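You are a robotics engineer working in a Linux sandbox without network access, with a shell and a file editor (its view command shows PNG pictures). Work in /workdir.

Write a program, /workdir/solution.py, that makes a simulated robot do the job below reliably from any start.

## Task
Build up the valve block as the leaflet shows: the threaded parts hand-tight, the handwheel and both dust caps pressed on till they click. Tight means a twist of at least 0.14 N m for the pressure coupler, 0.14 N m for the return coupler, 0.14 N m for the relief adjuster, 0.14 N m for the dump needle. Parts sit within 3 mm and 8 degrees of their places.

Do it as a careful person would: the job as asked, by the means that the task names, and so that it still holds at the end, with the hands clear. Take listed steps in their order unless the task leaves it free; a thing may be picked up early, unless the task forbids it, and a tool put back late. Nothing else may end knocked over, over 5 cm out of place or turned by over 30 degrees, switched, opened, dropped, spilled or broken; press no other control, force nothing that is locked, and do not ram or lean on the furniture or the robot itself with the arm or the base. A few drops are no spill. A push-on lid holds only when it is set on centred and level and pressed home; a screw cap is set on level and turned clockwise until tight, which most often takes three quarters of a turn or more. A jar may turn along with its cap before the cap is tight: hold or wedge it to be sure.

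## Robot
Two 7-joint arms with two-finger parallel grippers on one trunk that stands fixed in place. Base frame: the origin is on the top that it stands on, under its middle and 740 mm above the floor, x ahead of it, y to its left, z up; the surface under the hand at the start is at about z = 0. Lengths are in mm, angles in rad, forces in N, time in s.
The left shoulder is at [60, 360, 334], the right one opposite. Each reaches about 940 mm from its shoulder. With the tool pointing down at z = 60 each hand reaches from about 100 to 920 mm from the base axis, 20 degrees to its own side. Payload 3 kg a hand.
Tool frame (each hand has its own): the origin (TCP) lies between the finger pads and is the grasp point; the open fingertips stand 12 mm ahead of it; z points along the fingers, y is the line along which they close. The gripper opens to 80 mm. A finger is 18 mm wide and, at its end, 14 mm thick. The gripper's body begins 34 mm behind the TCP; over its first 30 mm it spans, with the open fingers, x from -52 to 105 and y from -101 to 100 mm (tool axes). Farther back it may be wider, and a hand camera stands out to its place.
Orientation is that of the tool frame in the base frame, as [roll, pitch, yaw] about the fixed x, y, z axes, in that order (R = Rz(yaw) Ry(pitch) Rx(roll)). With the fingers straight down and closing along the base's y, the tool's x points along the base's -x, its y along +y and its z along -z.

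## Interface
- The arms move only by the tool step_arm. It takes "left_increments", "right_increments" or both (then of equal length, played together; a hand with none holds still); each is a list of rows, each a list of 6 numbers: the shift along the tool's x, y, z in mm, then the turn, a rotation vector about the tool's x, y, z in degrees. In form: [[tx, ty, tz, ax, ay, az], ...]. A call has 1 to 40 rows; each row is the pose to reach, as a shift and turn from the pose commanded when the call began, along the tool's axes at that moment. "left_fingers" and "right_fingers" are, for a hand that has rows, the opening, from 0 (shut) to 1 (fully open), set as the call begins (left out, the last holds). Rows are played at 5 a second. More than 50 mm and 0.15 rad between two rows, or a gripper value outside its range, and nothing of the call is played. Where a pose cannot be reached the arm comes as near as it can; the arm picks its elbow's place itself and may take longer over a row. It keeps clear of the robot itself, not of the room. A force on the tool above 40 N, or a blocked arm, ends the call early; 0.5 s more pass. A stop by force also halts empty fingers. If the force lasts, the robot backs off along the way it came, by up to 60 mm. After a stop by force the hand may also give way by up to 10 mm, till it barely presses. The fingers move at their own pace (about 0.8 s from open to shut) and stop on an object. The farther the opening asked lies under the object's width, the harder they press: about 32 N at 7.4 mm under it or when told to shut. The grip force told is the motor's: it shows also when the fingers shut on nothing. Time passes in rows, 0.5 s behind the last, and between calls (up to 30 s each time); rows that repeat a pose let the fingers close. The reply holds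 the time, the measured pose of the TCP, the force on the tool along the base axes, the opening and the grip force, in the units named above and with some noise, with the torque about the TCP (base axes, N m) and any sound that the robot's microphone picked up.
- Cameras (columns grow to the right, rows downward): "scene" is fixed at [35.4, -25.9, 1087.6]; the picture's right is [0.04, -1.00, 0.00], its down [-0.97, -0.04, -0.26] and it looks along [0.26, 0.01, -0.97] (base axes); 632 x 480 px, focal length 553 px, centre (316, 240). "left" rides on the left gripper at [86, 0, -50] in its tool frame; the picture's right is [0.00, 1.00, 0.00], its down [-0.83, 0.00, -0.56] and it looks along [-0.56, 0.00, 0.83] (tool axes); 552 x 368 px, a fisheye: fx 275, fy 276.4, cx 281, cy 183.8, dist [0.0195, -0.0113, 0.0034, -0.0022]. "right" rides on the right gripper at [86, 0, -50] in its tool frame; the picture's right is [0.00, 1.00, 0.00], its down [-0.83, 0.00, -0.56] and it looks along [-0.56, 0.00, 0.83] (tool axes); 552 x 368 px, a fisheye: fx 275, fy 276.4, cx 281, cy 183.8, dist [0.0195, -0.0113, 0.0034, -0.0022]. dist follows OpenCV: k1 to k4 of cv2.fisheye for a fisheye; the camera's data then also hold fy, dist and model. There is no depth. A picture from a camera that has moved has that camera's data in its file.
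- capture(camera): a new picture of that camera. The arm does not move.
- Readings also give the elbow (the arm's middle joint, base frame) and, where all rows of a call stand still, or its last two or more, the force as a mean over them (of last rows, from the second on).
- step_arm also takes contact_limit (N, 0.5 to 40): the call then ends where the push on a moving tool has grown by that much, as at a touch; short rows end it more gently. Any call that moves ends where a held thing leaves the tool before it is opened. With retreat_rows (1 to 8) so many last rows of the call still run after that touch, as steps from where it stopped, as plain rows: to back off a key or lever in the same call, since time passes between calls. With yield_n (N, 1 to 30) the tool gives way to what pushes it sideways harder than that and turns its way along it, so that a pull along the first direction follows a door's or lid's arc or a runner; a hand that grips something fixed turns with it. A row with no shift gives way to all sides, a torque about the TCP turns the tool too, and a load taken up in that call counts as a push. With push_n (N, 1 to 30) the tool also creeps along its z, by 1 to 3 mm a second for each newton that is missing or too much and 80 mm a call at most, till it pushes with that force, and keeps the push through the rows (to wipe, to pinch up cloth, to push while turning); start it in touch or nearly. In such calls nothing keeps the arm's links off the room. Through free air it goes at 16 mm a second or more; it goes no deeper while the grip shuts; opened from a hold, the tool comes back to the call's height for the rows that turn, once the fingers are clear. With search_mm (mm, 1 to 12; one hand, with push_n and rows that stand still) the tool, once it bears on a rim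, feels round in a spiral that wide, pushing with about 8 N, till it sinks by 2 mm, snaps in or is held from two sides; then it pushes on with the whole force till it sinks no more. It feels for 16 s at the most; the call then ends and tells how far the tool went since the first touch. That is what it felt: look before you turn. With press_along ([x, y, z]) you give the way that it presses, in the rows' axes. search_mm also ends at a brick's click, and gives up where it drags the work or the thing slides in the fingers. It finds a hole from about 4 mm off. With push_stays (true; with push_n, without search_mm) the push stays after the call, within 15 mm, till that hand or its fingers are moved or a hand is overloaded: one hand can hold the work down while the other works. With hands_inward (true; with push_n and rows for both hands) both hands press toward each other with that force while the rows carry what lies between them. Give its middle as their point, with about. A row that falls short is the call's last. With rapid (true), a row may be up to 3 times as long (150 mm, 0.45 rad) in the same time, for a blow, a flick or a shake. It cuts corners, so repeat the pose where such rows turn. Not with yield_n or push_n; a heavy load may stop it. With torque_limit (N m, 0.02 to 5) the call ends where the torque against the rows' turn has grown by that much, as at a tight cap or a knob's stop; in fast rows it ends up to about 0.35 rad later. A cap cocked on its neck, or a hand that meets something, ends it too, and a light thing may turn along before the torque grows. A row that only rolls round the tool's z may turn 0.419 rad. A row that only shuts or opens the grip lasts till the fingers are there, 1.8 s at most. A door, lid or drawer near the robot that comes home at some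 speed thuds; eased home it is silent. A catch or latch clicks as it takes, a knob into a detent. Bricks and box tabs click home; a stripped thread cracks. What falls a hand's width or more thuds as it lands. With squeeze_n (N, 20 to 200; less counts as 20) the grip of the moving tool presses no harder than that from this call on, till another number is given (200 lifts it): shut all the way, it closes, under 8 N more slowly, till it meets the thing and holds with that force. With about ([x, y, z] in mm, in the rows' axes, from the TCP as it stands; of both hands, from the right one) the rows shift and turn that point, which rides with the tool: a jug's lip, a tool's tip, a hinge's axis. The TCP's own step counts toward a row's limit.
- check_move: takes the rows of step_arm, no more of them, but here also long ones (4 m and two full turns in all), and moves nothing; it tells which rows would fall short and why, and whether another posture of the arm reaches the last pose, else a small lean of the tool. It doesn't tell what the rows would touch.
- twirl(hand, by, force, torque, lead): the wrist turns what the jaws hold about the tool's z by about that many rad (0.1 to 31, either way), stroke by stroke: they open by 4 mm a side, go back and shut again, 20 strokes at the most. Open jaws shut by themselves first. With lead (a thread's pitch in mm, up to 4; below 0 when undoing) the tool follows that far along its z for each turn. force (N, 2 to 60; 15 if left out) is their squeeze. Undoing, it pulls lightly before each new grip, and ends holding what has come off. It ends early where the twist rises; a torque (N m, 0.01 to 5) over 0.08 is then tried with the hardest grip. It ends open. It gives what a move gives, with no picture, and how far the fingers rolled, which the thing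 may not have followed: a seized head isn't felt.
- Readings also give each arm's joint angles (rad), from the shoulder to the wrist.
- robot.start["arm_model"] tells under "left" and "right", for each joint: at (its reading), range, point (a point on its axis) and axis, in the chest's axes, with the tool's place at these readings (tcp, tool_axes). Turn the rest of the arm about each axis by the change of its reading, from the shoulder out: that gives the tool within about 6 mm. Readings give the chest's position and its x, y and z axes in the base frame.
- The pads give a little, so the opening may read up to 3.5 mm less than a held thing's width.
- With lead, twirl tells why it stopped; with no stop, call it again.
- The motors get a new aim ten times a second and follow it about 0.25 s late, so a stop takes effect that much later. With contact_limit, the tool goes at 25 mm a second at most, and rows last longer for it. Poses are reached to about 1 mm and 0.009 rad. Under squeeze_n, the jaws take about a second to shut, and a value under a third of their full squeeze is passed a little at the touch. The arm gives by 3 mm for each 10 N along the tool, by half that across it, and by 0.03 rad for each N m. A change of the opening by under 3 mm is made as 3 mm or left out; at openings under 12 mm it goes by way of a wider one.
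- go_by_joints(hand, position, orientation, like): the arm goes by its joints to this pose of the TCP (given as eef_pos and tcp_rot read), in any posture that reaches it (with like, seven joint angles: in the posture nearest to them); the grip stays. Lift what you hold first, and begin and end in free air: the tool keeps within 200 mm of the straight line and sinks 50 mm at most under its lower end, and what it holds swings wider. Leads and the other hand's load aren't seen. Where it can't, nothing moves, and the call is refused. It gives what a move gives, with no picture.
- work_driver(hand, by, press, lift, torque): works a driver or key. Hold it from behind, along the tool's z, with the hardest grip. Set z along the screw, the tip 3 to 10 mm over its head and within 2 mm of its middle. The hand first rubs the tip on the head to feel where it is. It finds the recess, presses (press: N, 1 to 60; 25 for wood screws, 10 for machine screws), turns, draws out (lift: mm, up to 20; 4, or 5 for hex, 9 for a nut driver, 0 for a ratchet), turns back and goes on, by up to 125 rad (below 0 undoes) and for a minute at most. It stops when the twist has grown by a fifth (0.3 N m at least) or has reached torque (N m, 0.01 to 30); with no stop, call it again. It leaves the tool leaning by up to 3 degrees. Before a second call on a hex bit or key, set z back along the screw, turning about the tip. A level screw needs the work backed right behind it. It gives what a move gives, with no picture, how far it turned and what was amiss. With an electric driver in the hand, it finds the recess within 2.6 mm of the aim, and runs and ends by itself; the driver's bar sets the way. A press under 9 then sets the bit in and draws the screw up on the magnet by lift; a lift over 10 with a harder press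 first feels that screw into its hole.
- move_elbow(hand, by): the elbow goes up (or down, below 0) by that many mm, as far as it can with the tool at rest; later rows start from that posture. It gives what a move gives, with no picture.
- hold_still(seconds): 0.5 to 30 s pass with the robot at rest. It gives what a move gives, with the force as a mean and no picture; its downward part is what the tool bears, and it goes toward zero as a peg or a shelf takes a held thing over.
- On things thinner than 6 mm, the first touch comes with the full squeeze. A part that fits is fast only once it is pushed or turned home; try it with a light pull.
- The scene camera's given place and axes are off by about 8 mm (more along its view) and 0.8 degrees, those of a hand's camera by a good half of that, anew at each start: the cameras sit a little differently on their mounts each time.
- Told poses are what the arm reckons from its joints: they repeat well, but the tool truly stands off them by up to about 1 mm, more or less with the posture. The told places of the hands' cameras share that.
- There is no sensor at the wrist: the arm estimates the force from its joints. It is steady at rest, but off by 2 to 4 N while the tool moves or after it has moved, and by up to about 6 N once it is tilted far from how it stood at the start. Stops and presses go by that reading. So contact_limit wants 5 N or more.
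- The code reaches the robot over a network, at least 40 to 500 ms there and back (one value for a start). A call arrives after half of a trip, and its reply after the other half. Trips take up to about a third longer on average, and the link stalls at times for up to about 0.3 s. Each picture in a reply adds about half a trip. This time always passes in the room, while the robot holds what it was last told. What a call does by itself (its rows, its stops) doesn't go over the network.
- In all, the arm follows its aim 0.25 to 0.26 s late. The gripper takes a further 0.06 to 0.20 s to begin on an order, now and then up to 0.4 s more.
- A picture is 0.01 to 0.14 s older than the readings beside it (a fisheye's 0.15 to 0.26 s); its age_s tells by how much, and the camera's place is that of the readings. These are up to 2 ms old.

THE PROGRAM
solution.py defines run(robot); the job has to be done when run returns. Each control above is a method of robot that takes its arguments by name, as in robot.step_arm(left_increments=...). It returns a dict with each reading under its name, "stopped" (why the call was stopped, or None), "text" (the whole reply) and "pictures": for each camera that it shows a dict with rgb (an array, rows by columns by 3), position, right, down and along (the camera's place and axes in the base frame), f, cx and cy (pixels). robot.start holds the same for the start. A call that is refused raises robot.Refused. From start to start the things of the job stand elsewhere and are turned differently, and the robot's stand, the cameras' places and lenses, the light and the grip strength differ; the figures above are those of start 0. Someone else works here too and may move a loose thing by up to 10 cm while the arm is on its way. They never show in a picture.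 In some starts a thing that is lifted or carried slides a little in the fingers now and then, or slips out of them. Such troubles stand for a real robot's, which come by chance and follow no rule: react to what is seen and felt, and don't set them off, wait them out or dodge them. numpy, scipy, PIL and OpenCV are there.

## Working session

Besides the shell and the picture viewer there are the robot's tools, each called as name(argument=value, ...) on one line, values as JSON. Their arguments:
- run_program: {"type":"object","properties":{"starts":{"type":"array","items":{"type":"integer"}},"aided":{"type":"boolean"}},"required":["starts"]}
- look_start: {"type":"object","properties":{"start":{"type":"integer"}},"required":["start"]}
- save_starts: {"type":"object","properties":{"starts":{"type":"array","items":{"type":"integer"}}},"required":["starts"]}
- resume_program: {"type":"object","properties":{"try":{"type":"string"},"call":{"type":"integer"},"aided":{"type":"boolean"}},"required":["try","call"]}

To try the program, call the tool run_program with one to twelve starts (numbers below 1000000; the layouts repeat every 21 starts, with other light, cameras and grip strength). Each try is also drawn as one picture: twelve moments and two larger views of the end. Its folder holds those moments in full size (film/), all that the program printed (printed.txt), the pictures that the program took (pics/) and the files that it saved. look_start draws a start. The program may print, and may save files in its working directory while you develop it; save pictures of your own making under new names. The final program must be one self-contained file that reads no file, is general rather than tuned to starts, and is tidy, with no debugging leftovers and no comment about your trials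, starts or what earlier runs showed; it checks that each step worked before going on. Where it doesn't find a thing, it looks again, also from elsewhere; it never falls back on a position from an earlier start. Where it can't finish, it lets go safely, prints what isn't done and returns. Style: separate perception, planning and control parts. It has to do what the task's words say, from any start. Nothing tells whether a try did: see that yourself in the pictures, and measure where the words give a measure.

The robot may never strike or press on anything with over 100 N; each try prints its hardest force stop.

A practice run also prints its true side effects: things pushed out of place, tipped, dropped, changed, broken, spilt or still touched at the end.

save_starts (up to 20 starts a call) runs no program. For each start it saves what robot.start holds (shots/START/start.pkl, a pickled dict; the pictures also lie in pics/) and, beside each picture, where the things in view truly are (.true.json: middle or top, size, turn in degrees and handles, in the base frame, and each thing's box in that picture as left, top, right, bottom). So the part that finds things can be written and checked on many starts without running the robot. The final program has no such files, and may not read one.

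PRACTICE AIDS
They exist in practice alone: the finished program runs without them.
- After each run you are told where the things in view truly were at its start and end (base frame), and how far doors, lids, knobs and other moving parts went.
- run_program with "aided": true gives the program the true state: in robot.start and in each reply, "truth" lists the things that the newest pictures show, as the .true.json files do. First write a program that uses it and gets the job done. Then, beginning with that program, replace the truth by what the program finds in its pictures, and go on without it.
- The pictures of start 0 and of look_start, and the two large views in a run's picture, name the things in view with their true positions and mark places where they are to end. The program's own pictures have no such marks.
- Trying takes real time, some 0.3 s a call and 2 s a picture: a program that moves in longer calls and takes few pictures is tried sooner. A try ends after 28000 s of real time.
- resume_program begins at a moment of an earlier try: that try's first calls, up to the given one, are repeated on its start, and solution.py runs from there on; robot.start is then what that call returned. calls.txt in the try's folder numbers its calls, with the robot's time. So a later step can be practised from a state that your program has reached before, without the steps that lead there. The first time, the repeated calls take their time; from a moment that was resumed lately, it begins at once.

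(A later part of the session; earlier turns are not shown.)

```bash
cd /workdir && awk -v a=1370 -v b=1440 '{c=$2; sub("#","",c); if (c+0>=a && c+0<=b) print}' runs/029_start1/log.txt | cut -c1-230
```

```text
 3049.2 #1370     step_arm left [318.  -65.8 118.7] yaw150 w 0.0 F [0.6, -1.1, 0.8] M [0.23, -0.05, -0.1]  stopped in row 19 (left hand): contact 
 3051.0 #1371     step_arm left [317.9 -65.5 154.1] yaw150 w 0.0 F [0.4, -0.6, -1.6] M [0.16, 0.05, -0.49]   
 3052.6 #1373 GAUGE return coupler at T 50.7 home 50.5 true ([51.0, 106.0], 0, [-0.1, 0.0])
 3052.6 #1373 ===== relief adjuster at RELIEF
 3076.6 #1383 inspect relief adjuster c[ 324.2 -448.    19. ] tilt0.0 m0.63 s2263 ERR[0.2 0.  0. ] ttilt0
 3076.6 #1383 plan ('right', 'pitch 17>17', 'w32.0 o52.8 cost 1.0 0.9 tot 3.4', 'to', [262.0, 6.0, 90.0]) cpu 459
 3087.9 #1387     step_arm right [ 333.1 -453.5   67.7] yaw152 w 53.1 F [-2.0, 0.1, 0.1] M [0.0, -0.39, 0.02]   
 3089.4 #1389 confirm relief adjuster c[ 324.2 -448.    19. ] tilt0.0 m0.63 s3334 ERR[-0.1  0.1 -0. ] ttilt0
 3091.5 #1390     step_arm right [ 332.2 -453.1   63.2] yaw152 w 53.1 F [-2.0, 3.5, 0.0] M [-0.28, -0.49, 0.06]   
 3093.4 #1391     step_arm right [ 330.1 -450.3   56.6] yaw152 w 53.1 F [-2.9, 1.8, 0.5] M [-0.14, -0.41, -0.02]   
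 3095.4 #1392     step_arm right [ 324.7 -447.9   34.3] yaw152 w 53.1 F [-3.1, 0.7, 0.2] M [0.07, -0.55, 0.03]   
 3095.4 #1392 LOWERED short 0.4 miss [-0.3  0.3 -0.4]
 3097.0 #1393     step_arm right [ 324.5 -447.9   33.8] yaw152 w 31.4 F [-2.9, 2.2, 0.5] M [-0.03, -0.42, 0.04]   
 3099.8 #1394     step_arm right [ 346.9 -460.2  117.3] yaw152 w 31.4 F [-2.4, 1.7, -1.7] M [-0.07, -0.37, -0.15]   
 3099.8 #1394 insert
 3108.7 #1398     step_arm right [262.1   6.5 126.5] yaw-135 w 31.4 F [-1.6, 0.0, -2.3] M [0.12, -0.37, -0.03]   
 3110.2 #1400 HELD right relief adjuster c[262.1   6.5 111.1] tilt0.2 m0.00 s0 ERR[-0.3  0.3 -0.2] ttilt0 pitch 17 drift [0.3 0.5 0.1] yaw -135
 3112.1 #1401     step_arm right [262.1   6.6 121. ] yaw-135 w 31.4 F [-3.0, 1.0, 0.4] M [-0.04, -0.44, 0.07]   
 3113.4 #1402     step_arm right [261.    5.7 114.3] yaw-135 w 31.4 F [-1.8, 2.9, -0.8] M [-0.3, -0.45, 0.03]   
 3118.1 #1403     step_arm right [262.2   6.4  90.5] yaw-135 w 31.4 F [-2.7, 0.5, 1.0] M [0.03, -0.36, -0.08]  stopped in row 17 (right hand): contact 
 3118.1 #1403 LOWERED short 0.5 miss [-0.4 -0.2 -0.6]
 3119.5 #1404     step_arm right [262.2   6.4  90.5] yaw-135 w 45.4 F [-2.5, 0.7, 0.9] M [0.06, -0.34, -0.12]   
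 3122.3 #1405     step_arm right [262.2   6.2 175.6] yaw-135 w 45.4 F [-0.6, 1.3, -0.8] M [-0.17, -0.16, -0.02]   
 3122.3 #1405 ===== relief adjuster at RELIEF
 3122.3 #1405 screw
 3128.4 #1408     step_arm right [262.3   6.   89.7] yaw-120 w 45.4 F [-1.1, 1.6, 1.9] M [-0.17, -0.2, -0.04]   
 3136.6 #1409     twirl right [262.    5.7  89.4] yaw120 w 48.3 F [-3.7, 2.5, 0.7] M [-0.31, -0.51, -0.04] {'fingers rolled': 2.094, 'strokes': 2}  
 3138.8 #1410     step_arm right [262.3   5.3  89.3] yaw-119 w 48.3 F [-1.5, 0.7, -0.1] M [-0.12, -0.41, -0.08]   
 3147.3 #1411     twirl right [261.5   6.5  88.6] yaw120 w 48.6 F [-3.0, 2.9, 0.4] M [-0.15, -0.6, -0.02] {'fingers rolled': 2.094, 'strokes': 2}  
 3149.6 #1412     step_arm right [261.9   6.5  88.7] yaw-119 w 48.6 F [-3.0, 2.5, 0.7] M [-0.12, -0.59, -0.15]   
 3187.2 #1413     twirl right [262.7   6.1 128.7] yaw-99 w 79.4 F [-2.4, 0.6, 1.1] M [-0.13, -0.46, -0.01] {'fingers rolled': 1.745, 'strokes': 2} the force on the tool changed by as much as was asked; the commanded pose is now th
 3188.6 #1414     step_arm right [262.7   6.1 128.6] yaw-99 w 47.4 F [-2.3, 0.8, 0.3] M [-0.15, -0.42, -0.01]   
 3190.2 #1415     step_arm right [261.6   5.3 154. ] yaw-120 w 47.4 F [-3.1, 1.3, -1.1] M [0.02, -0.49, 0.06]   
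 3190.2 #1415 PRINT relief adjuster at RELIEF: the turning was stopped: the force on the tool changed by as much as was asked; the commanded pose is now the measured one
 3190.2 #1415 ===== relief adjuster at RELIEF
 3190.2 #1415 screw
 3200.7 #1419     step_arm right [262.3   5.5  90.2] yaw60 w 47.4 F [-0.8, 1.9, 0.0] M [-0.13, -0.32, 0.07]   
 3209.3 #1420     twirl right [261.9   5.5  89.9] yaw-60 w 48.3 F [-1.8, 2.6, 0.4] M [-0.14, -0.47, 0.01] {'fingers rolled': 2.094, 'strokes': 2}  
 3211.5 #1421     step_arm right [261.5   6.2  89.9] yaw60 w 48.3 F [-3.0, 1.7, 1.0] M [0.0, -0.33, -0.06]   
 3220.1 #1422     twirl right [261.7   6.2  89.4] yaw-60 w 48.6 F [-3.7, 1.7, 0.1] M [-0.17, -0.56, -0.01] {'fingers rolled': 2.094, 'strokes': 2}  
 3222.3 #1423     step_arm right [262.    6.4  89.5] yaw60 w 48.6 F [-2.4, 1.9, 1.0] M [-0.23, -0.34, 0.03]   
 3230.9 #1424     twirl right [262.    5.7  89.1] yaw-60 w 48.3 F [-1.9, 1.7, 0.6] M [-0.1, -0.27, -0.12] {'fingers rolled': 2.094, 'strokes': 2}  
 3233.1 #1425     step_arm right [262.2   5.6  88.9] yaw61 w 48.3 F [-3.7, 1.0, -1.4] M [0.04, -0.52, -0.19]   
 3241.6 #1426     twirl right [261.7   6.2  87.8] yaw-60 w 48.3 F [-3.0, 1.1, 0.4] M [-0.04, -0.27, -0.02] {'fingers rolled': 2.094, 'strokes': 2}  
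 3243.8 #1427     step_arm right [262.2   5.5  88.4] yaw61 w 48.3 F [-2.4, 1.6, 1.3] M [0.0, -0.34, -0.01]   
 3252.5 #1428     twirl right [261.5   6.2  87.8] yaw-60 w 48.6 F [-1.9, 0.5, 0.8] M [-0.08, -0.15, -0.02] {'fingers rolled': 2.094, 'strokes': 2}  
 3254.7 #1429     step_arm right [261.3   6.1  87.5] yaw60 w 48.6 F [-2.6, 1.6, -0.2] M [-0.13, -0.43, -0.06]   
 3262.9 #1430     twirl right [261.6   6.2  87. ] yaw-60 w 48.3 F [-1.2, 1.3, -0.9] M [-0.12, -0.23, -0.07] {'fingers rolled': 2.094, 'strokes': 2}  
 3265.1 #1431     step_arm right [262.    6.1  87.5] yaw61 w 48.3 F [-3.0, 1.3, 1.3] M [-0.07, -0.47, -0.17]   
 3273.7 #1432     twirl right [261.8   6.2  86.5] yaw-60 w 48.3 F [-3.7, 1.3, -0.8] M [0.02, -0.47, -0.15] {'fingers rolled': 2.094, 'strokes': 2}  
 3275.9 #1433     step_arm right [262.3   6.6  87.4] yaw61 w 48.3 F [-3.6, 1.2, 0.4] M [-0.01, -0.43, -0.16]   
 3284.5 #1434     twirl right [262.1   5.6  86.7] yaw-60 w 48.6 F [-1.8, 2.5, -1.2] M [-0.24, -0.33, 0.0] {'fingers rolled': 2.094, 'strokes': 2}  
 3286.8 #1435     step_arm right [261.8   5.7  86.5] yaw60 w 48.6 F [-1.0, 1.5, 0.1] M [0.03, -0.18, -0.11]   
 3295.3 #1436     twirl right [261.3   6.3  85.7] yaw-60 w 48.3 F [-3.3, 0.4, 1.8] M [0.02, -0.44, -0.04] {'fingers rolled': 2.094, 'strokes': 2}  
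 3297.5 #1437     step_arm right [261.8   6.5  86.2] yaw60 w 48.3 F [-1.7, 0.5, 0.5] M [0.06, -0.31, 0.07]   
 3311.8 #1438     twirl right [262.7   6.6  85.7] yaw36 w 48.3 F [-2.0, 1.6, -0.8] M [-0.07, -0.4, -0.07] {'fingers rolled': 0.297, 'strokes': 2} the twist at the wrist rose to the torque asked for 
 3313.0 #1439     step_arm right [262.7   6.6  85.7] yaw36 w 48.3 F [-2.0, 1.6, -0.8] M [-0.07, -0.4, -0.1]   
 3315.4 #1440     step_arm right [262.6   6.6 154.9] yaw60 w 48.3 F [-2.9, 2.0, -0.3] M [-0.09, -0.5, -0.11]   
 3315.4 #1440 gauge
```

```bash
cd /workdir && awk -v a=380 -v b=570 '{c=$2; sub("#","",c); if (c+0>=a && c+0<=b) print}' runs/029_start6/log.txt | grep -v "step_arm" | cut -c1-210; cat dev/drop.py
```

```text
  759.3 #383 inspect check spring c[113.5 -68.8  16. ] tilt0.0 m0.59 s818 ERR[1.5 0.2 0. ] ttilt0
  759.3 #383 plan ('left', 'pitch 0>0', 'w13.6 o31.6 cost 0.0 1.7 tot 2.5', 'to', [318.0, 57.0, 78.0]) cpu 93
  767.1 #388 confirm check spring c[113.5 -68.8  16. ] tilt0.0 m0.58 s1226 ERR[-1.5  0.2 -0. ] ttilt0
  771.9 #391 LOWERED short -0.5 miss [0.6 0.5 0.5]
  776.0 #393 insert
  781.0 #395 FORCED DROP check spring [310.8  48.4 122.4]
  781.0 #395 PRINT check spring at P: forced drop
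  782.1 #396 ===== check spring at P
  782.1 #396 gauge
  802.9 #409 GAUGE check spring at P None home 42 true ([58.0, 76.0], 90, [6.7, -19.8])
  802.9 #409 PRINT check spring at P: it is not in its port
  802.9 #409 ===== check spring at P
  821.5 #418 inspect check spring c[186.3 424.4  16. ] tilt0.0 m0.55 s734 ERR[-0.7 -0.6  0. ] ttilt0
  821.5 #418 plan ('left', 'pitch 51>51', 'w13.6 o31.6 cost 3.7 2.1 tot 7.3', 'to', [318.0, 57.0, 78.0]) cpu 102
  838.8 #425 confirm check spring c[186.9 425.3  16. ] tilt0.0 m0.56 s1012 ERR[-0.1  0.3 -0.1] ttilt0
  844.1 #428 LOWERED short 0.3 miss [-0.2 -0.8 -0.3]
  849.0 #430 insert
  856.9 #436 HELD left check spring c[318.1  56.8 105.7] tilt0.2 m0.00 s0 ERR[-1.1  0.5 -0.8] ttilt0 pitch 51 drift [-0.5 -0.  -0.5] yaw -165
  863.4 #439 LOWERED short 9.6 miss [ 7.3 -0.3 -6.1]
  870.9 #443 LOWERED short 9.5 miss [ 7.3 -0.6 -6. ]
  878.5 #447 LOWERED short 9.0 miss [ 6.8 -0.4 -5.8]
  886.1 #451 LOWERED short 9.5 miss [ 7.1 -0.8 -6.2]
  893.9 #455 LOWERED short 8.8 miss [ 6.7  0.1 -5.6]
  901.6 #459 LOWERED short 9.5 miss [ 7.2 -0.3 -6.2]
  909.4 #463 LOWERED short 8.9 miss [ 6.4 -0.6 -6.2]
  917.5 #467 LOWERED short 9.1 miss [ 7.1 -0.2 -5.6]
  925.2 #471 LOWERED short 9.7 miss [ 7.  -0.1 -6.7]
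  933.2 #475 LOWERED short 7.6 miss [ 5.8  0.1 -4.9]
  940.9 #479 LOWERED short 9.7 miss [ 7.3  0.  -6.4]
  943.8 #481 PRINT check spring at P: the check spring at P does not go in
  943.8 #481 set_down
  957.5 #488 LOWERED short 0.4 miss [ 0.3 -0.6 -0.2]
  961.5 #490 ===== check spring at P
  974.2 #499 inspect check spring c[449.6 389.3  16. ] tilt0.0 m0.63 s819 ERR[-0.4  1.3  0. ] ttilt0
  974.2 #499 plan ('left', 'pitch 0>0', 'w13.6 o31.6 cost 0.0 1.7 tot 1.9', 'to', [318.0, 57.0, 78.0]) cpu 105
  981.0 #504 confirm check spring c[449.6 389.3  16. ] tilt0.0 m0.63 s1268 ERR[-1.4 -0.2  0. ] ttilt0
  986.6 #507 LOWERED short -0.2 miss [0.4 0.8 0.2]
  990.7 #509 insert
  997.9 #515 HELD left check spring c[319.1  56.8 106.2] tilt0.1 m0.00 s0 ERR[-1.2  0.6 -0.2] ttilt0 pitch 0 drift [-0.4  0.  -0.2] yaw -168
 1004.6 #518 LOWERED short 7.3 miss [-0.3 -1.  -7.3]
 1012.5 #522 LOWERED short 7.2 miss [ 0.2 -0.7 -7.2]
 1020.2 #526 LOWERED short 7.4 miss [-0.   0.  -7.4]
 1028.1 #530 LOWERED short 7.4 miss [ 0.4 -0.6 -7.4]
 1035.8 #534 LOWERED short 7.1 miss [-0.6 -0.4 -7.1]
 1043.7 #538 LOWERED short 7.3 miss [ 0.  -0.3 -7.3]
 1051.6 #542 LOWERED short 7.5 miss [-0.2 -0.3 -7.5]
 1059.6 #546 LOWERED short 7.6 miss [-0.7 -0.1 -7.6]
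 1067.7 #550 LOWERED short 7.2 miss [-0.5 -0.4 -7.2]
 1076.0 #554 LOWERED short 7.3 miss [-0.4 -0.7 -7.3]
 1084.0 #558 LOWERED short 7.4 miss [ 0.1 -0.3 -7.4]
 1087.0 #560 PRINT check spring at P: the check spring at P does not go in
 1087.0 #560 set_down
 1099.8 #566 LOWERED short -0.6 miss [-0.5  0.1  0.6]
 1103.8 #568 ===== check spring at P

LIMIT=12000; DR=np.random.default_rng(int(time.time())); DROPPED={}
_bj=Rig._by_joints
def by_joints(s,h,q):
    ld=G['job'].fitter.load
    if ld and G['step'] not in DROPPED:
        DROPPED[G['step']]=DR.random()<0.6
    if ld and DROPPED[G['step']] and (DR.random()<0.5 or np.abs(q-G['goal']).max()<1e-6):
        DROPPED[G['step']]=False; f=np.clip(DR.uniform(-0.2,1.15),0,1)
        if f>0.02: _bj(s,h,s.posture(h)+f*(q-s.posture(h)))
        s.fingers(h,80); log('FORCED DROP',ld.part.kind.name,s.pose(h).p); raise Slipped('forced drop')
    return _bj(s,h,q)
Rig._by_joints=by_joints
_tv=Rig.travel
def tv(s,h,sp,q): G['goal']=q; _tv(s,h,sp,q)
Rig.travel=tv
_loc=Lookout.locate; NUDGED=set()
def loc(s,kind):
    r=_loc(s,kind)
    if G['step'] not in NUDGED and DR.random()<(0.1 if r[0].stands else 0.4):
        NUDGED.add(G['step'])
        try: G['job'].fitter.nudge(r[0]); print('FORCED NUDGE',kind.name,r[0].centre)
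        except Blocked as e: print('no nudge',e)
        r=_loc(s,kind)
    return r
Lookout.locate=loc
```

```bash
cd /workdir && awk -v a=566 -v b=720 '{c=$2; sub("#","",c); if (c+0>=a && c+0<=b) print}' runs/029_start6/log.txt | grep -v "step_arm" | cut -c1-210; echo ......; awk -v a=1135 -v b=1200 '{c=$2; sub("#","",c); if (c+0>=a && c+0<=b) print}' runs/029_start6/log.txt | cut -c1-210
```

```text
 1099.8 #566 LOWERED short -0.6 miss [-0.5  0.1  0.6]
 1103.8 #568 ===== check spring at P
 1118.6 #577 inspect check spring c[511.5 391.   16. ] tilt0.0 m0.58 s845 ERR[0.5 2.  0. ] ttilt0
 1118.6 #577 plan ('left', 'pitch 0>0', 'w13.6 o31.6 cost 0.0 1.7 tot 1.9', 'to', [318.0, 57.0, 78.0]) cpu 108
 1125.7 #582 confirm check spring c[511.5 391.   16. ] tilt0.0 m0.58 s1261 ERR[ 0.5  2.  -0. ] ttilt0
 1130.5 #585 LOWERED short -0.1 miss [0.  0.1 0.1]
 1134.7 #587 insert
 1142.5 #593 HELD left check spring c[318.7  56.6 105.6] tilt0.3 m0.00 s0 ERR[0.6 0.8 0.4] ttilt0 pitch 0 drift [-0.2  0.5 -0. ] yaw 93
 1149.5 #596 LOWERED short 6.1 miss [-0.1  1.  -6.1]
 1157.6 #600 LOWERED short 6.3 miss [-1.  -0.3 -6.3]
 1165.8 #604 LOWERED short 5.8 miss [-0.5  0.5 -5.8]
 1174.1 #608 LOWERED short 6.2 miss [-0.2  0.1 -6.2]
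 1182.4 #612 LOWERED short -0.7 miss [ 0.1 -0.1  0.7]
 1185.5 #614 ===== check spring at P
 1185.5 #614 gauge
 1206.3 #627 GAUGE check spring at P 42.3 home 42 true ([42.0, 74.0], 0, [-0.3, -0.8])
 1206.3 #627 ===== check spring at T
......
 2344.8 #1135     step_arm right [318.3 -15.2 118.6] yaw-15 w 0.0 F [0.1, -0.2, 1.2] M [0.09, -0.03, 0.07]  stopped in row 14 (right hand): contact 
 2346.5 #1136     step_arm right [318.1 -15.7 153.8] yaw-15 w 0.0 F [-0.4, -1.0, -0.4] M [0.2, -0.01, -0.06]   
 2347.9 #1138 GAUGE return coupler at T 50.6 home 50.5 true ([51.0, 106.0], 0, [-0.3, -0.8])
 2347.9 #1138 ===== relief adjuster at RELIEF
 2353.3 #1140     step_arm right [ 417.8 -349.8   98.4] yaw-37 w 80.2 F [1.1, 0.5, 0.4] M [-0.12, 0.12, 0.11]   
 2364.7 #1147 inspect relief adjuster c[ 410.3 -354.4   19. ] tilt0.0 m0.61 s1944 ERR[1.3 0.6 0. ] ttilt0
 2364.7 #1147 plan ('right', 'pitch 0>0', 'w32.0 o52.8 cost 0.0 0.7 tot 1.8', 'to', [262.0, 57.0, 90.0]) cpu 248
 2370.3 #1150     step_arm right [ 410.4 -354.8   66.7] yaw175 w 52.8 F [-0.2, -0.3, 1.4] M [0.19, 0.02, 0.08]   
 2371.7 #1152 confirm relief adjuster c[ 410.3 -354.1   19. ] tilt0.0 m0.58 s2618 ERR[-1.2  1.  -0. ] ttilt0
 2373.5 #1153     step_arm right [ 410.1 -354.6   61.7] yaw175 w 52.8 F [-1.1, 0.4, 2.5] M [0.16, -0.02, -0.05]   
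 2374.6 #1154     step_arm right [ 410.4 -353.5   54.8] yaw176 w 52.8 F [1.0, 0.7, 1.9] M [-0.02, 0.21, -0.19]   
 2376.4 #1155     step_arm right [ 410.2 -354.    33.8] yaw175 w 52.8 F [0.2, -0.9, 2.9] M [0.18, 0.09, -0.04]   
 2376.4 #1155 LOWERED short -0.2 miss [0.1 0.1 0.2]
 2378.4 #1156     step_arm right [ 410.2 -354.    33.7] yaw175 w 31.5 F [0.2, -1.0, 2.9] M [0.22, 0.1, 0.02]   
 2380.2 #1157   !! step_arm right the part slipped out of the fingers [ 410.8 -354.    83.7] [0.68, 0.05, -0.63, 2.87, 0.14, 0.23, -0.0] 0
 2380.2 #1157 PRINT relief adjuster at RELIEF: the part slipped out of the fingers
 2381.8 #1158     step_arm right [ 410.4 -354.2   83.5] yaw175 w 80.2 F [-0.9, -0.6, 0.6] M [0.29, -0.05, -0.09]   
 2381.8 #1158 ===== relief adjuster at RELIEF
 2407.4 #1174 searched relief adjuster ['relief adjuster c[ 410.8 -359.2   19. ] tilt0.0 m0.60 s3058 ERR[0.8 0.8 0. ] ttilt0']
 2421.8 #1182 inspect relief adjuster c[ 410.4 -359.6   19. ] tilt0.0 m0.67 s2325 ERR[0.4 0.4 0. ] ttilt0
 2421.8 #1182 plan ('right', 'pitch 0>0', 'w32.0 o52.8 cost 0.0 0.7 tot 1.8', 'to', [262.0, 57.0, 90.0]) cpu 252
 2428.0 #1185     step_arm right [ 411.  -359.2   66.7] yaw-154 w 52.8 F [-0.6, -0.5, 3.2] M [0.05, -0.02, 0.07]   
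 2429.4 #1187 confirm relief adjuster c[ 410.7 -359.3   19. ] tilt0.0 m0.63 s2909 ERR[-0.9  0.3  0. ] ttilt0
 2431.2 #1188     step_arm right [ 410.1 -359.7   61. ] yaw-154 w 52.8 F [-0.6, -1.5, 3.0] M [0.09, 0.02, 0.0]   
 2432.2 #1189     step_arm right [ 411.  -358.9   55. ] yaw-154 w 52.8 F [-0.6, -0.5, 2.8] M [0.01, -0.03, -0.04]   
 2434.1 #1190     step_arm right [ 410.7 -359.5   34.2] yaw-154 w 52.8 F [-0.2, 0.3, 2.5] M [-0.05, 0.04, 0.01]   
 2434.1 #1190 LOWERED short 0.2 miss [ 0.1 -0.2 -0.2]
 2435.6 #1191     step_arm right [ 410.6 -359.6   33.9] yaw-154 w 31.2 F [0.5, 0.4, 2.7] M [-0.03, 0.05, 0.04]   
 2437.5 #1192   !! step_arm right the part slipped out of the fingers [ 411.1 -359.4   86.2] [1.12, 0.07, -1.04, 2.87, 0.26, 0.24, -0.63] 0
 2437.5 #1192 PRINT relief adjuster at RELIEF: the part slipped out of the fingers
 2439.2 #1193     step_arm right [ 411.1 -359.4   86.2] yaw-154 w 80.2 F [0.5, -0.2, 0.4] M [0.1, 0.02, 0.06]   
 2439.2 #1193 ===== relief adjuster at RELIEF
```

```bash
cd /workdir && cat src/30_match.py
```

```text
# ======================================================================================
# Perception: the parts
# ======================================================================================

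MATERIALS = {                                # typical tints, their spread, how often it looks like its background
    "steel": ((-0.05, -0.01, 0.2), (0.08, 0.05, 0.45), 0.25),
    "dull steel": ((-0.3, -0.04, -0.2), (0.3, 0.06, 0.4), 0.6),
    "coil": ((-0.06, 0.0, -0.05), (0.08, 0.05, 0.5), 0.3),
    "black": ((-0.04, 0.0, -0.5), (0.1, 0.05, 0.6), 0.05),
    "brass": ((0.13, -0.55, 0.05), (0.14, 0.17, 0.45), 0.05),
    "dull brass": ((-0.2, -0.53, -0.45), (0.3, 0.14, 0.35), 0.1),
    "red": ((1.0, -0.07, -0.2), (0.25, 0.07, 0.45), 0.05),
    "blue": ((-0.47, 0.52, 0.1), (0.2, 0.1, 0.35), 0.05),
    "yellow": ((0.16, -1.2, 0.3), (0.09, 0.28, 0.3), 0.05)}
LAYERS = tuple(MATERIALS) + ("upright edges", "slanting edges", "plain")
GREYS, METALS = 4, (LAYERS.index("steel"), LAYERS.index("brass"))     # a metal is dull where it mirrors the bench
CLEAR_MATCH, FAINT_MATCH, LEAST_SUPPORT = 0.22, 0.13, 100
STREAKY, STREAK_GAP = 3, 4.0                 # between steel's glints and a spring's turns they look like the background
EDGE_WORTH = 2.5                             # a length of edge counts as much as a strip of surface this wide


def tints(rgb):
    """Log ratios of red and of blue to green, and the log brightness."""
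    red, green, blue = np.moveaxis(np.log(rgb + 14), -1, 0)
    return np.stack([red - green, blue - green, (red + green + blue) / 3], -1)


def likelihood(deviation, spread):
    """The log density of deviations from a typical tint, with tails longer than a bell's."""
    spread = np.array(spread, np.float32)
    return -4 * np.log1p(np.square(deviation) @ spread ** -2 / 5) - np.log(spread).sum()


@lru_cache(maxsize=2000)
def sketch(kind, polar, distance):
    """What shows of a part, in its own frame, from a place at this angle to its axis, over its x.

    Returns points on its surface with their normals, materials and areas, and its edges with their lengths.
    """
    solids = [cylinder(level(0, 0), band[1] * (1.05 if index == kind.hexagon else 1), section[0], section[1])
              for index, (band, section) in enumerate(zip(kind.bands, kind.sections()))]
    side, middle = turn("y", polar), kind.height / 2 * UP
    eye, step = middle + distance * side[:, 2], np.sqrt(kind.radius * (kind.height + kind.radius) / 110)
    span = step * np.arange(0.5 - 44 // step, 44 // step)
    rays = unit(middle + grid(span, span, (0,)) @ side.T - eye)
    depth, band = first_hit(solids, eye, rays)
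    points, band = (eye + rays * np.minimum(depth, 1e4)[:, None])[band >= 0], band[band >= 0]
    radius = np.hypot(points[:, 0], points[:, 1])
    flat = radius < np.array([solid.rounding for solid in solids])[band] - 0.01
    normals = np.where(flat[:, None], UP * np.sign(eye[2] - points[:, 2:]), unit(points * (1, 1, 0)))
    materials = np.array([LAYERS.index((*entry, kind.finish)[2]) for entry in kind.bands])[band]
    edges = []
    for end, spot in zip((0, kind.height), kind.spots):
        if spot:
            materials[flat & (radius < spot[0]) & (np.abs(points[:, 2] - end) < 0.1)] = LAYERS.index(spot[1])
            edges.append(ring(spot[0], end, step=step))
    for solid in solids:
        low, high = solid.pose.p[2] + np.array([-1, 1]) * solid.half[2]
        edges += [ring(solid.rounding, z, step=step) for z in (low, high)]
        if eye[0] > solid.rounding * 1.5:
            x = solid.rounding ** 2 / eye[0]
            y = np.sqrt(solid.rounding ** 2 - x * x)
            edges += [line((x, side, low), (x, side, high), step) for side in (-y, y)]
    edges = np.vstack(edges)
    edges = edges[in_sight([solid.grown(-0.15) for solid in solids], eye, edges[:, :3], 0)]
    lengths = step * np.linalg.norm(np.cross(edges[:, 3:], unit(eye - edges[:, :3])), axis=1)
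    return np.c_[points, normals], materials, step ** 2, edges, lengths


class Clues:
    """What each pixel of a view says for or against each material, and where it shows edges.

    All that is known to be there is background; what stands before it and differs from it is a clue.
    Wary clues, for finding parts that might be anywhere, leave out where the background is not plain.
    """

    def __init__(self, view, bench, robot, wary=True):
        self.view, self.wary, self.solids, self.unclaimed = view, wary, bench.fixed() + robot, view.open.copy()
        tint = tints(view.rgb)
        faces, busy, printed = self._faces(bench, robot)
        busy, printed = busy & wary, printed & wary
        mat = tint[(faces == 0) & (view.open > 0)]
        tint[..., 2] -= np.median(mat[:, 2] if len(mat) > 500 else tint[..., 2])
        layers = [likelihood(tint - np.float32(typical), spread) for typical, spread, _ in MATERIALS.values()]
        vivid = np.max(layers[GREYS:], 0) > np.max(layers[:GREYS], 0) + 2
        plain = likelihood(tint - self._background(tint, faces, vivid), (0.06, 0.03, 0.12))
        plain = np.maximum(plain, np.max(layers, 0) - 3)
        for index, (_, _, alike) in enumerate(MATERIALS.values()):
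            odds = np.log(alike + (1 - alike) * np.exp(np.minimum(layers[index] - plain, 5))) / 3
            layers[index] = np.where(busy if index < GREYS else printed, np.minimum(odds, 0), odds)
        gap = int(np.clip(STREAK_GAP * view.focal[0] / view.camera.p[2], 2, 7)) | 1
        patch = cv2.getStructuringElement(cv2.MORPH_ELLIPSE, (gap, gap))
        layers[:STREAKY] = [cv2.morphologyEx(layer, cv2.MORPH_CLOSE, patch) for layer in layers[:STREAKY]]
        layers += [edges * ~busy for edges in self._edges(tint)] + [~busy]
        self.layers = np.vstack([np.uint8(128.5 + 127 * np.clip(layer * view.open, -1, 1)) for layer in layers])

    def _faces(self, bench, robot):
        """Numbers the known face that each pixel shows; marks where none is plain, and where there is print."""
        height, width = self.view.open.shape
        rays = self.view.rays(grid(np.arange(0.5, height, 2), np.arange(0.5, width, 2))[:, ::-1])
        eye, bodies = self.view.camera.p, bench.bodies()
        depth, which = first_hit(bodies + [s.grown(1.5) for s in self.solids[len(bodies):]], eye, rays)
        floor = -eye[2] / np.minimum(rays[:, 2], -1e-3)
        which[depth > floor] = -1
        points = eye + rays * np.minimum(depth, floor)[:, None]
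        beyond = distance_to([bench.mat()], points) > 0
        faces = np.where((which >= len(bodies)) | beyond, 99, 0)
        for index, body in enumerate(bodies):
            outward = np.abs(body.pose.inverse().apply(points[which == index])) - body.half
            faces[which == index] = 1 + 3 * index + outward.argmax(1)
        faces[distance_to(bench.holes(), points) < 0] = 99
        printed = beyond | (distance_to(bench.prints(), points) < 0)
        faces, printed = (cv2.resize(np.uint8(mask).reshape(height // 2, -1), (width, height), interpolation=0)
                          for mask in (faces, printed))
        highest, lowest = cv2.dilate(faces, np.ones((7, 7))), cv2.erode(faces, np.ones((7, 7)))
        return faces, (highest != lowest) | (highest == 99), printed > 0

    def _background(self, tint, faces, vivid):
        usual = np.zeros((100, 3), np.float32)
        for face in np.unique(faces):
            usual[face] = np.median(tint[faces == face], 0)
        rest = (tint - usual[faces])[::4, ::4]
        unknown = (vivid | (faces == 99) | (self.view.open == 0))[::4, ::4]
        rest[unknown] = RANDOM.choice((-1, 1), (unknown.sum(), 1)) * 0.3
        window = int(np.clip(2000 / self.view.camera.p[2], 5, 14)) * 2 + 1
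        rest = cv2.medianBlur(np.uint8(np.clip(128.5 + 128 * rest, 0, 255)), window)
        return usual[faces] + cv2.resize(np.float32(rest), faces.shape[::-1]) / 128 - 1

    @staticmethod
    def _edges(tint):
        """The edges' strength, from 0 to 1 as against those near by, times the cosine and sine of twice their angle."""
        tint = cv2.GaussianBlur(tint * np.float32((1, 1, 1.3)), (0, 0), 0.6)
        gx, gy = (cv2.Scharr(tint, -1, *order) for order in ((1, 0), (0, 1)))
        upright, slanting = (gx * gx - gy * gy).sum(-1), 2 * (gx * gy).sum(-1)
        strength = np.sqrt(np.hypot(upright, slanting)) + 1e-6
        rival = np.maximum(cv2.dilate(strength, np.ones((5, 5))), cv2.dilate(strength, np.ones((11, 11))) / 2)
        scale = strength * np.hypot(rival, 4 * np.median(strength))
        return upright / scale, slanting / scale

    def read(self, pixels, layers):
        """The clues, from -1 to 1, in these layers at these pixels."""
        height = len(self.unclaimed)
        rows = np.minimum(np.maximum(pixels[..., 1], 0), height - 1) + np.float32(layers * height)
        columns = np.ascontiguousarray(np.broadcast_to(pixels[..., 0], rows.shape))
        if not rows.size:
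            return rows
        return (cv2.remap(self.layers, columns, rows, cv2.INTER_LINEAR, borderValue=128).reshape(rows.shape) - np.float32(128)) / 127

    def shows(self, points, size=0.0):
        """Which of these points, that lie within so far of the first, could give a clue."""
        solids = in_line(self.solids, self.view.camera.p, points[0], size) if size else self.solids[:4]
        shown = sample(self.unclaimed, self.view.project(points)) > 0.5
        shown[shown] = in_sight(solids, self.view.camera.p, points[shown])
        return shown

    def claim(self, item):
        """Takes the pixels of a part out of the search for others."""
        for bottom, top, radius in item.kind.sections():
            rims = item.pose.apply(np.r_[ring(radius + 1.5, bottom - 1), ring(radius + 1.5, top + 1)][:, :3])
            if self.view.sees(rims, in_line(self.solids, self.view.camera.p, item.centre, item.kind.size)).any():
                cv2.fillConvexPoly(self.unclaimed, cv2.convexHull(np.int32(self.view.project(rims) + 0.5)), 0)
        self.layers.reshape(len(LAYERS), *self.unclaimed.shape)[:, self.unclaimed == 0] = 128

    def probes(self, item):
        """The points of a part that could give a clue, from its centre, with the layer to read and the weight of each."""
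        camera, centre = self.view.camera, item.centre
        eye = (camera.p - centre) @ item.pose.R
        distance = np.linalg.norm(eye)
        surface, layers, area, edges, lengths = sketch(item.kind, 3 * round(angle_between(eye, UP) / 3),
                                                       round(1.25 ** round(np.log(distance) / np.log(1.25))))
        pose = item.pose @ level(0, 0, 0, np.degrees(np.arctan2(eye[1], eye[0])))
        points, normals = pose.apply(surface[:, :3]), surface[:, 3:] @ pose.R.T
        rays = unit(points - camera.p)
        layers = layers + (np.isin(layers, METALS) & (rays[:, 2] < 2 * (rays * normals).sum(1) * normals[:, 2]))
        x, y = trace(self.view, camera.inverse() @ pose, edges)[1].T
        points = np.vstack([points] + [pose.apply(edges[:, :3])] * 2)
        layers = np.r_[layers, np.repeat([len(MATERIALS), len(MATERIALS) + 1], len(edges))]
        weights = np.r_[np.full(len(surface), area), EDGE_WORTH * np.r_[lengths * (x * x - y * y), lengths * 2 * x * y]]
        worth = np.r_[np.full(len(surface), area), EDGE_WORTH / 2 * np.r_[lengths, lengths]]
        shown, nearness = self.shows(np.r_[[centre], points], item.kind.size)[1:], min(1.0, 200 / distance)
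        worth *= np.maximum(self.read(self.view.project(points), LAYERS.index("plain")), np.where((GREYS <= layers) & (layers < len(MATERIALS)), 1, 0.2))
        return points[shown] - centre, layers[shown], weights[shown] * nearness, worth[shown].sum() * nearness


def in_line(solids, eye, point, size):
    """Those of the solids that may hide something within so far of a point from the eye."""
    centres = np.array([solid.pose.p for solid in solids]) - eye
    aside = np.linalg.norm(np.cross(centres, unit(point - eye)), axis=1)
    near = aside < size + np.linalg.norm([solid.half for solid in solids], axis=1)
    return [solid for solid, is_near in zip(solids, near) if is_near]


def fit_part(clues, item, freedoms, schedule):
    """Move a part to where the clues speak most for it.

    A freedom is a shift and a turn about its centre; the schedule holds the sizes of the steps along
    them, and how many are tried to each side.
    """
    for size, count in schedule:
        steps = size * grid(*[range(-count, count + 1)] * len(freedoms)) @ np.array(freedoms, float)
        turns = Rotation.from_rotvec(steps[:, 3:], degrees=True).as_matrix()
        support, most, centre = np.zeros(len(steps)), 100.0, item.centre
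        for clue in clues:
            points, layers, weights, worth = clue.probes(item)
            camera = clue.view.camera
            local = np.float32(camera.R.T @ turns) @ np.float32(points.T)
            local += np.float32((centre + steps[:, :3] - camera.p) @ camera.R)[..., None]
            support += clue.read(clue.view.lens(local.transpose(0, 2, 1)), layers) @ np.float32(weights)
            most += worth
        best = np.argmax(support - 1e-3 * np.abs(steps).sum(1))
        pose = Pose(centre + steps[best, :3], turns[best]) @ item.pose.shifted(-centre)
        item = Item(item.kind, pose, support[best], support[best] / most)
    return item


SLIDE = ((1, 0, 0, 0, 0, 0), (0, 1, 0, 0, 0, 0))
LIFT = ((0, 0, 1, 0, 0, 0),)
SPIN = ((0, 0, 0, 0, 0, 3),)


def agreement(clues, bench, points):
    """For each material, and each of these points, how far the views agree that it shows over that point."""
    floor, result = bench.floor(points), 0
    for height in (8, 18, 30):
        places = points * (1, 1, 0) + np.outer(floor + height, UP)
        total, count = np.zeros((len(MATERIALS), len(points))), np.ones(len(points))
        for clue in clues:
            near = np.flatnonzero(np.linalg.norm(places - clue.view.camera.p, axis=1) < 480)
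            near = near[clue.shows(places[near])]
            total[:, near] += np.sqrt(np.maximum(clue.read(clue.view.project(places[near]), np.arange(len(MATERIALS))[:, None]), 0))
            count[near] += 1
        result = np.maximum(result, total / count)
    return result


def foot_shade(clues, item):
    """How much lighter than its rim a hollow part's foot is within, at the least, in the views that face it; else nan."""
    radius, shades = item.kind.spots[0][0], []
    inner, outer = (item.pose.apply(ring(1, 0, step=0.2)[:, :3] * (radius + off)) for off in (-1.7, 1.3))
    for view in (clue.view for clue in clues if angle_between(item.pose.p - clue.view.camera.p, item.pose.z) < 70):
        within, rim = (view.colours(view.project(points)).sum(1) + 30 for points in (inner, outer))
        shades.append(np.median(within / rim))
    return min(shades, default=np.nan)


def seems_reversed(clues, item):
    """Whether a hollow part shows a closed end where its foot should be, or a hollow where its top should be."""
    return item.kind.hollow and (foot_shade(clues, item) > 0.87 or foot_shade(clues, item.reversed()) < 0.8)


def identify(clues, bench, point, kinds):
    """The best fit of one of these kinds to what is seen near a point, however it rests there, or None."""
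    spots = point + grid((0, -12, 12), (0, -12, 12), (bench.floor(point[None])[0] + 20,))
    clues = sorted(clues, key=lambda clue: np.linalg.norm(clue.view.camera.p - point) / (clue.shows(spots, 20).mean() + 0.01))[:4]
    floors, missing, fits = np.unique(bench.floor(spots).round()), bench.missing(), {}

    def attempt(kind, yaws, tilts, credit):
        """Fits a kind in these attitudes. The credit tells how far its support counts against that of others."""
        rough = [[fit_part(clues[:3], Item(kind, kind.resting(point + floor * UP, yaw, tilt)), SLIDE, ((4, 4),))
                  for yaw, tilt in product(yaws, tilts)] for floor in floors]
        for item in (item for items in rough for item in sorted(items, key=lambda item: -item.support)[:3]):
            leaning = not item.stands and abs(item.tilt - 90) > 12
            item = fit_leaning(clues, item) if leaning else refit(clues, item, ((2, 2), (0.8, 1), (0.4, 1)))
            if bench.has_room_for(item) and (not leaning or bench.props(item)):
                doubts = int(kind not in missing) + int(seems_reversed(clues, item))
                fits[item] = item.support * credit * 0.75 ** doubts

    def match():
        return max(fits, key=fits.get).match if fits else 0

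    for kind in kinds:
        attempt(kind, [0], [0], 1)
        if kind.radius_at(kind.height) > 8 and not kind.reversible:
            attempt(kind, [0], [180], 0.95)
    if match() < 0.8:
        for kind in kinds:
            attempt(kind, range(0, 360 - 180 * kind.reversible, 30), [90 + kind.lean], 1)
    if match() < 0.55 and distance_to(bench.fixed() + bench.parts(), spots - 12 * UP).min() < 20:
        for kind in set(kinds) & set(missing):
            attempt(kind, range(0, 360, 30), [55, 75, 105, 125][:4 - 2 * kind.reversible], 0.85)
    return max(fits, key=fits.get, default=None)


def claim(clues, item):
    for clue in clues:
        clue.claim(item)


def refit(clues, item, schedule=((1.5, 2), (0.6, 1), (0.3, 1))):
    """A part that rests on something, fitted anew near its known pose."""
    return fit_part(clues, item, SLIDE + SPIN * (not item.stands), schedule)


def fit_leaning(clues, item):
    """A part that may be at any height and angle, fitted near a rough pose."""
    tips = np.c_[np.zeros((2, 3)), 3 * frame_along(item.pose.z).T[:2]]
    return fit_part(clues, item, np.r_[SLIDE, LIFT, tips], [(size, 1) for size in (3, 3, 2, 1.2, 0.6)])


def review(clues, bench):
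    """Claims the clues of all known parts, and forgets the loose ones that are plainly gone."""
    for item in bench.fitted:
        claim(clues, item)
    for item in sorted(bench.loose, key=lambda item: -item.kind.size):
        fit = refit(clues, item)
        if fit.match < 0 and -fit.support > item.kind.radius * item.kind.height / 8:
            bench.loose.remove(item)
        else:
            claim(clues, item)


def discover(clues, bench, low, high, expected=None):
    """Adds to the loose parts those between these corners that account for clues which nothing has claimed.

    A faint match will do for a kind that is missing, and a fainter one still for the kind that is expected there.
    """
    xs, ys = np.arange(low[0], high[0], 4), np.arange(low[1], high[1], 4)
    points, around = grid(xs, ys, (0,)), grid(*[range(-16, 17, 4)] * 2, (0,))
    heat = ndimage.gaussian_filter(agreement(clues, bench, points).max(0).reshape(len(xs), len(ys)), 0.8)
    peaks = np.flatnonzero((heat == ndimage.maximum_filter(heat, 7)) & (heat > 0.12))
    doubtful = []
    for point in points[peaks[np.argsort(-heat.flat[peaks])]]:
        if not bench.missing():
            break
        local = ndimage.gaussian_filter(agreement(clues, bench, point + around).reshape(-1, 9, 9), (0, 0.8, 0.8))
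        strengths = dict(zip(MATERIALS, local.max((1, 2))))
        kinds = [kind for kind in bench.unfitted() if strengths[kind.finish] > 0.4 * local.max()]
        if kinds and local[:, 3:6, 3:6].max() > 0.12:
            item = identify(clues, bench, point, kinds)
            if item and item.match > CLEAR_MATCH and item.support > LEAST_SUPPORT:
                bench.loose.append(item)
                claim(clues, item)
            elif item:
                doubtful.append(item)
    for item in sorted(doubtful, key=lambda item: -item.match):
        fit, share = refit(clues, item), 0.6 if item.kind is expected else 1
        if item.kind in bench.missing() and min(fit.match / FAINT_MATCH, fit.support / LEAST_SUPPORT) > share:
            bench.loose.append(item)
            claim(clues, item)
```

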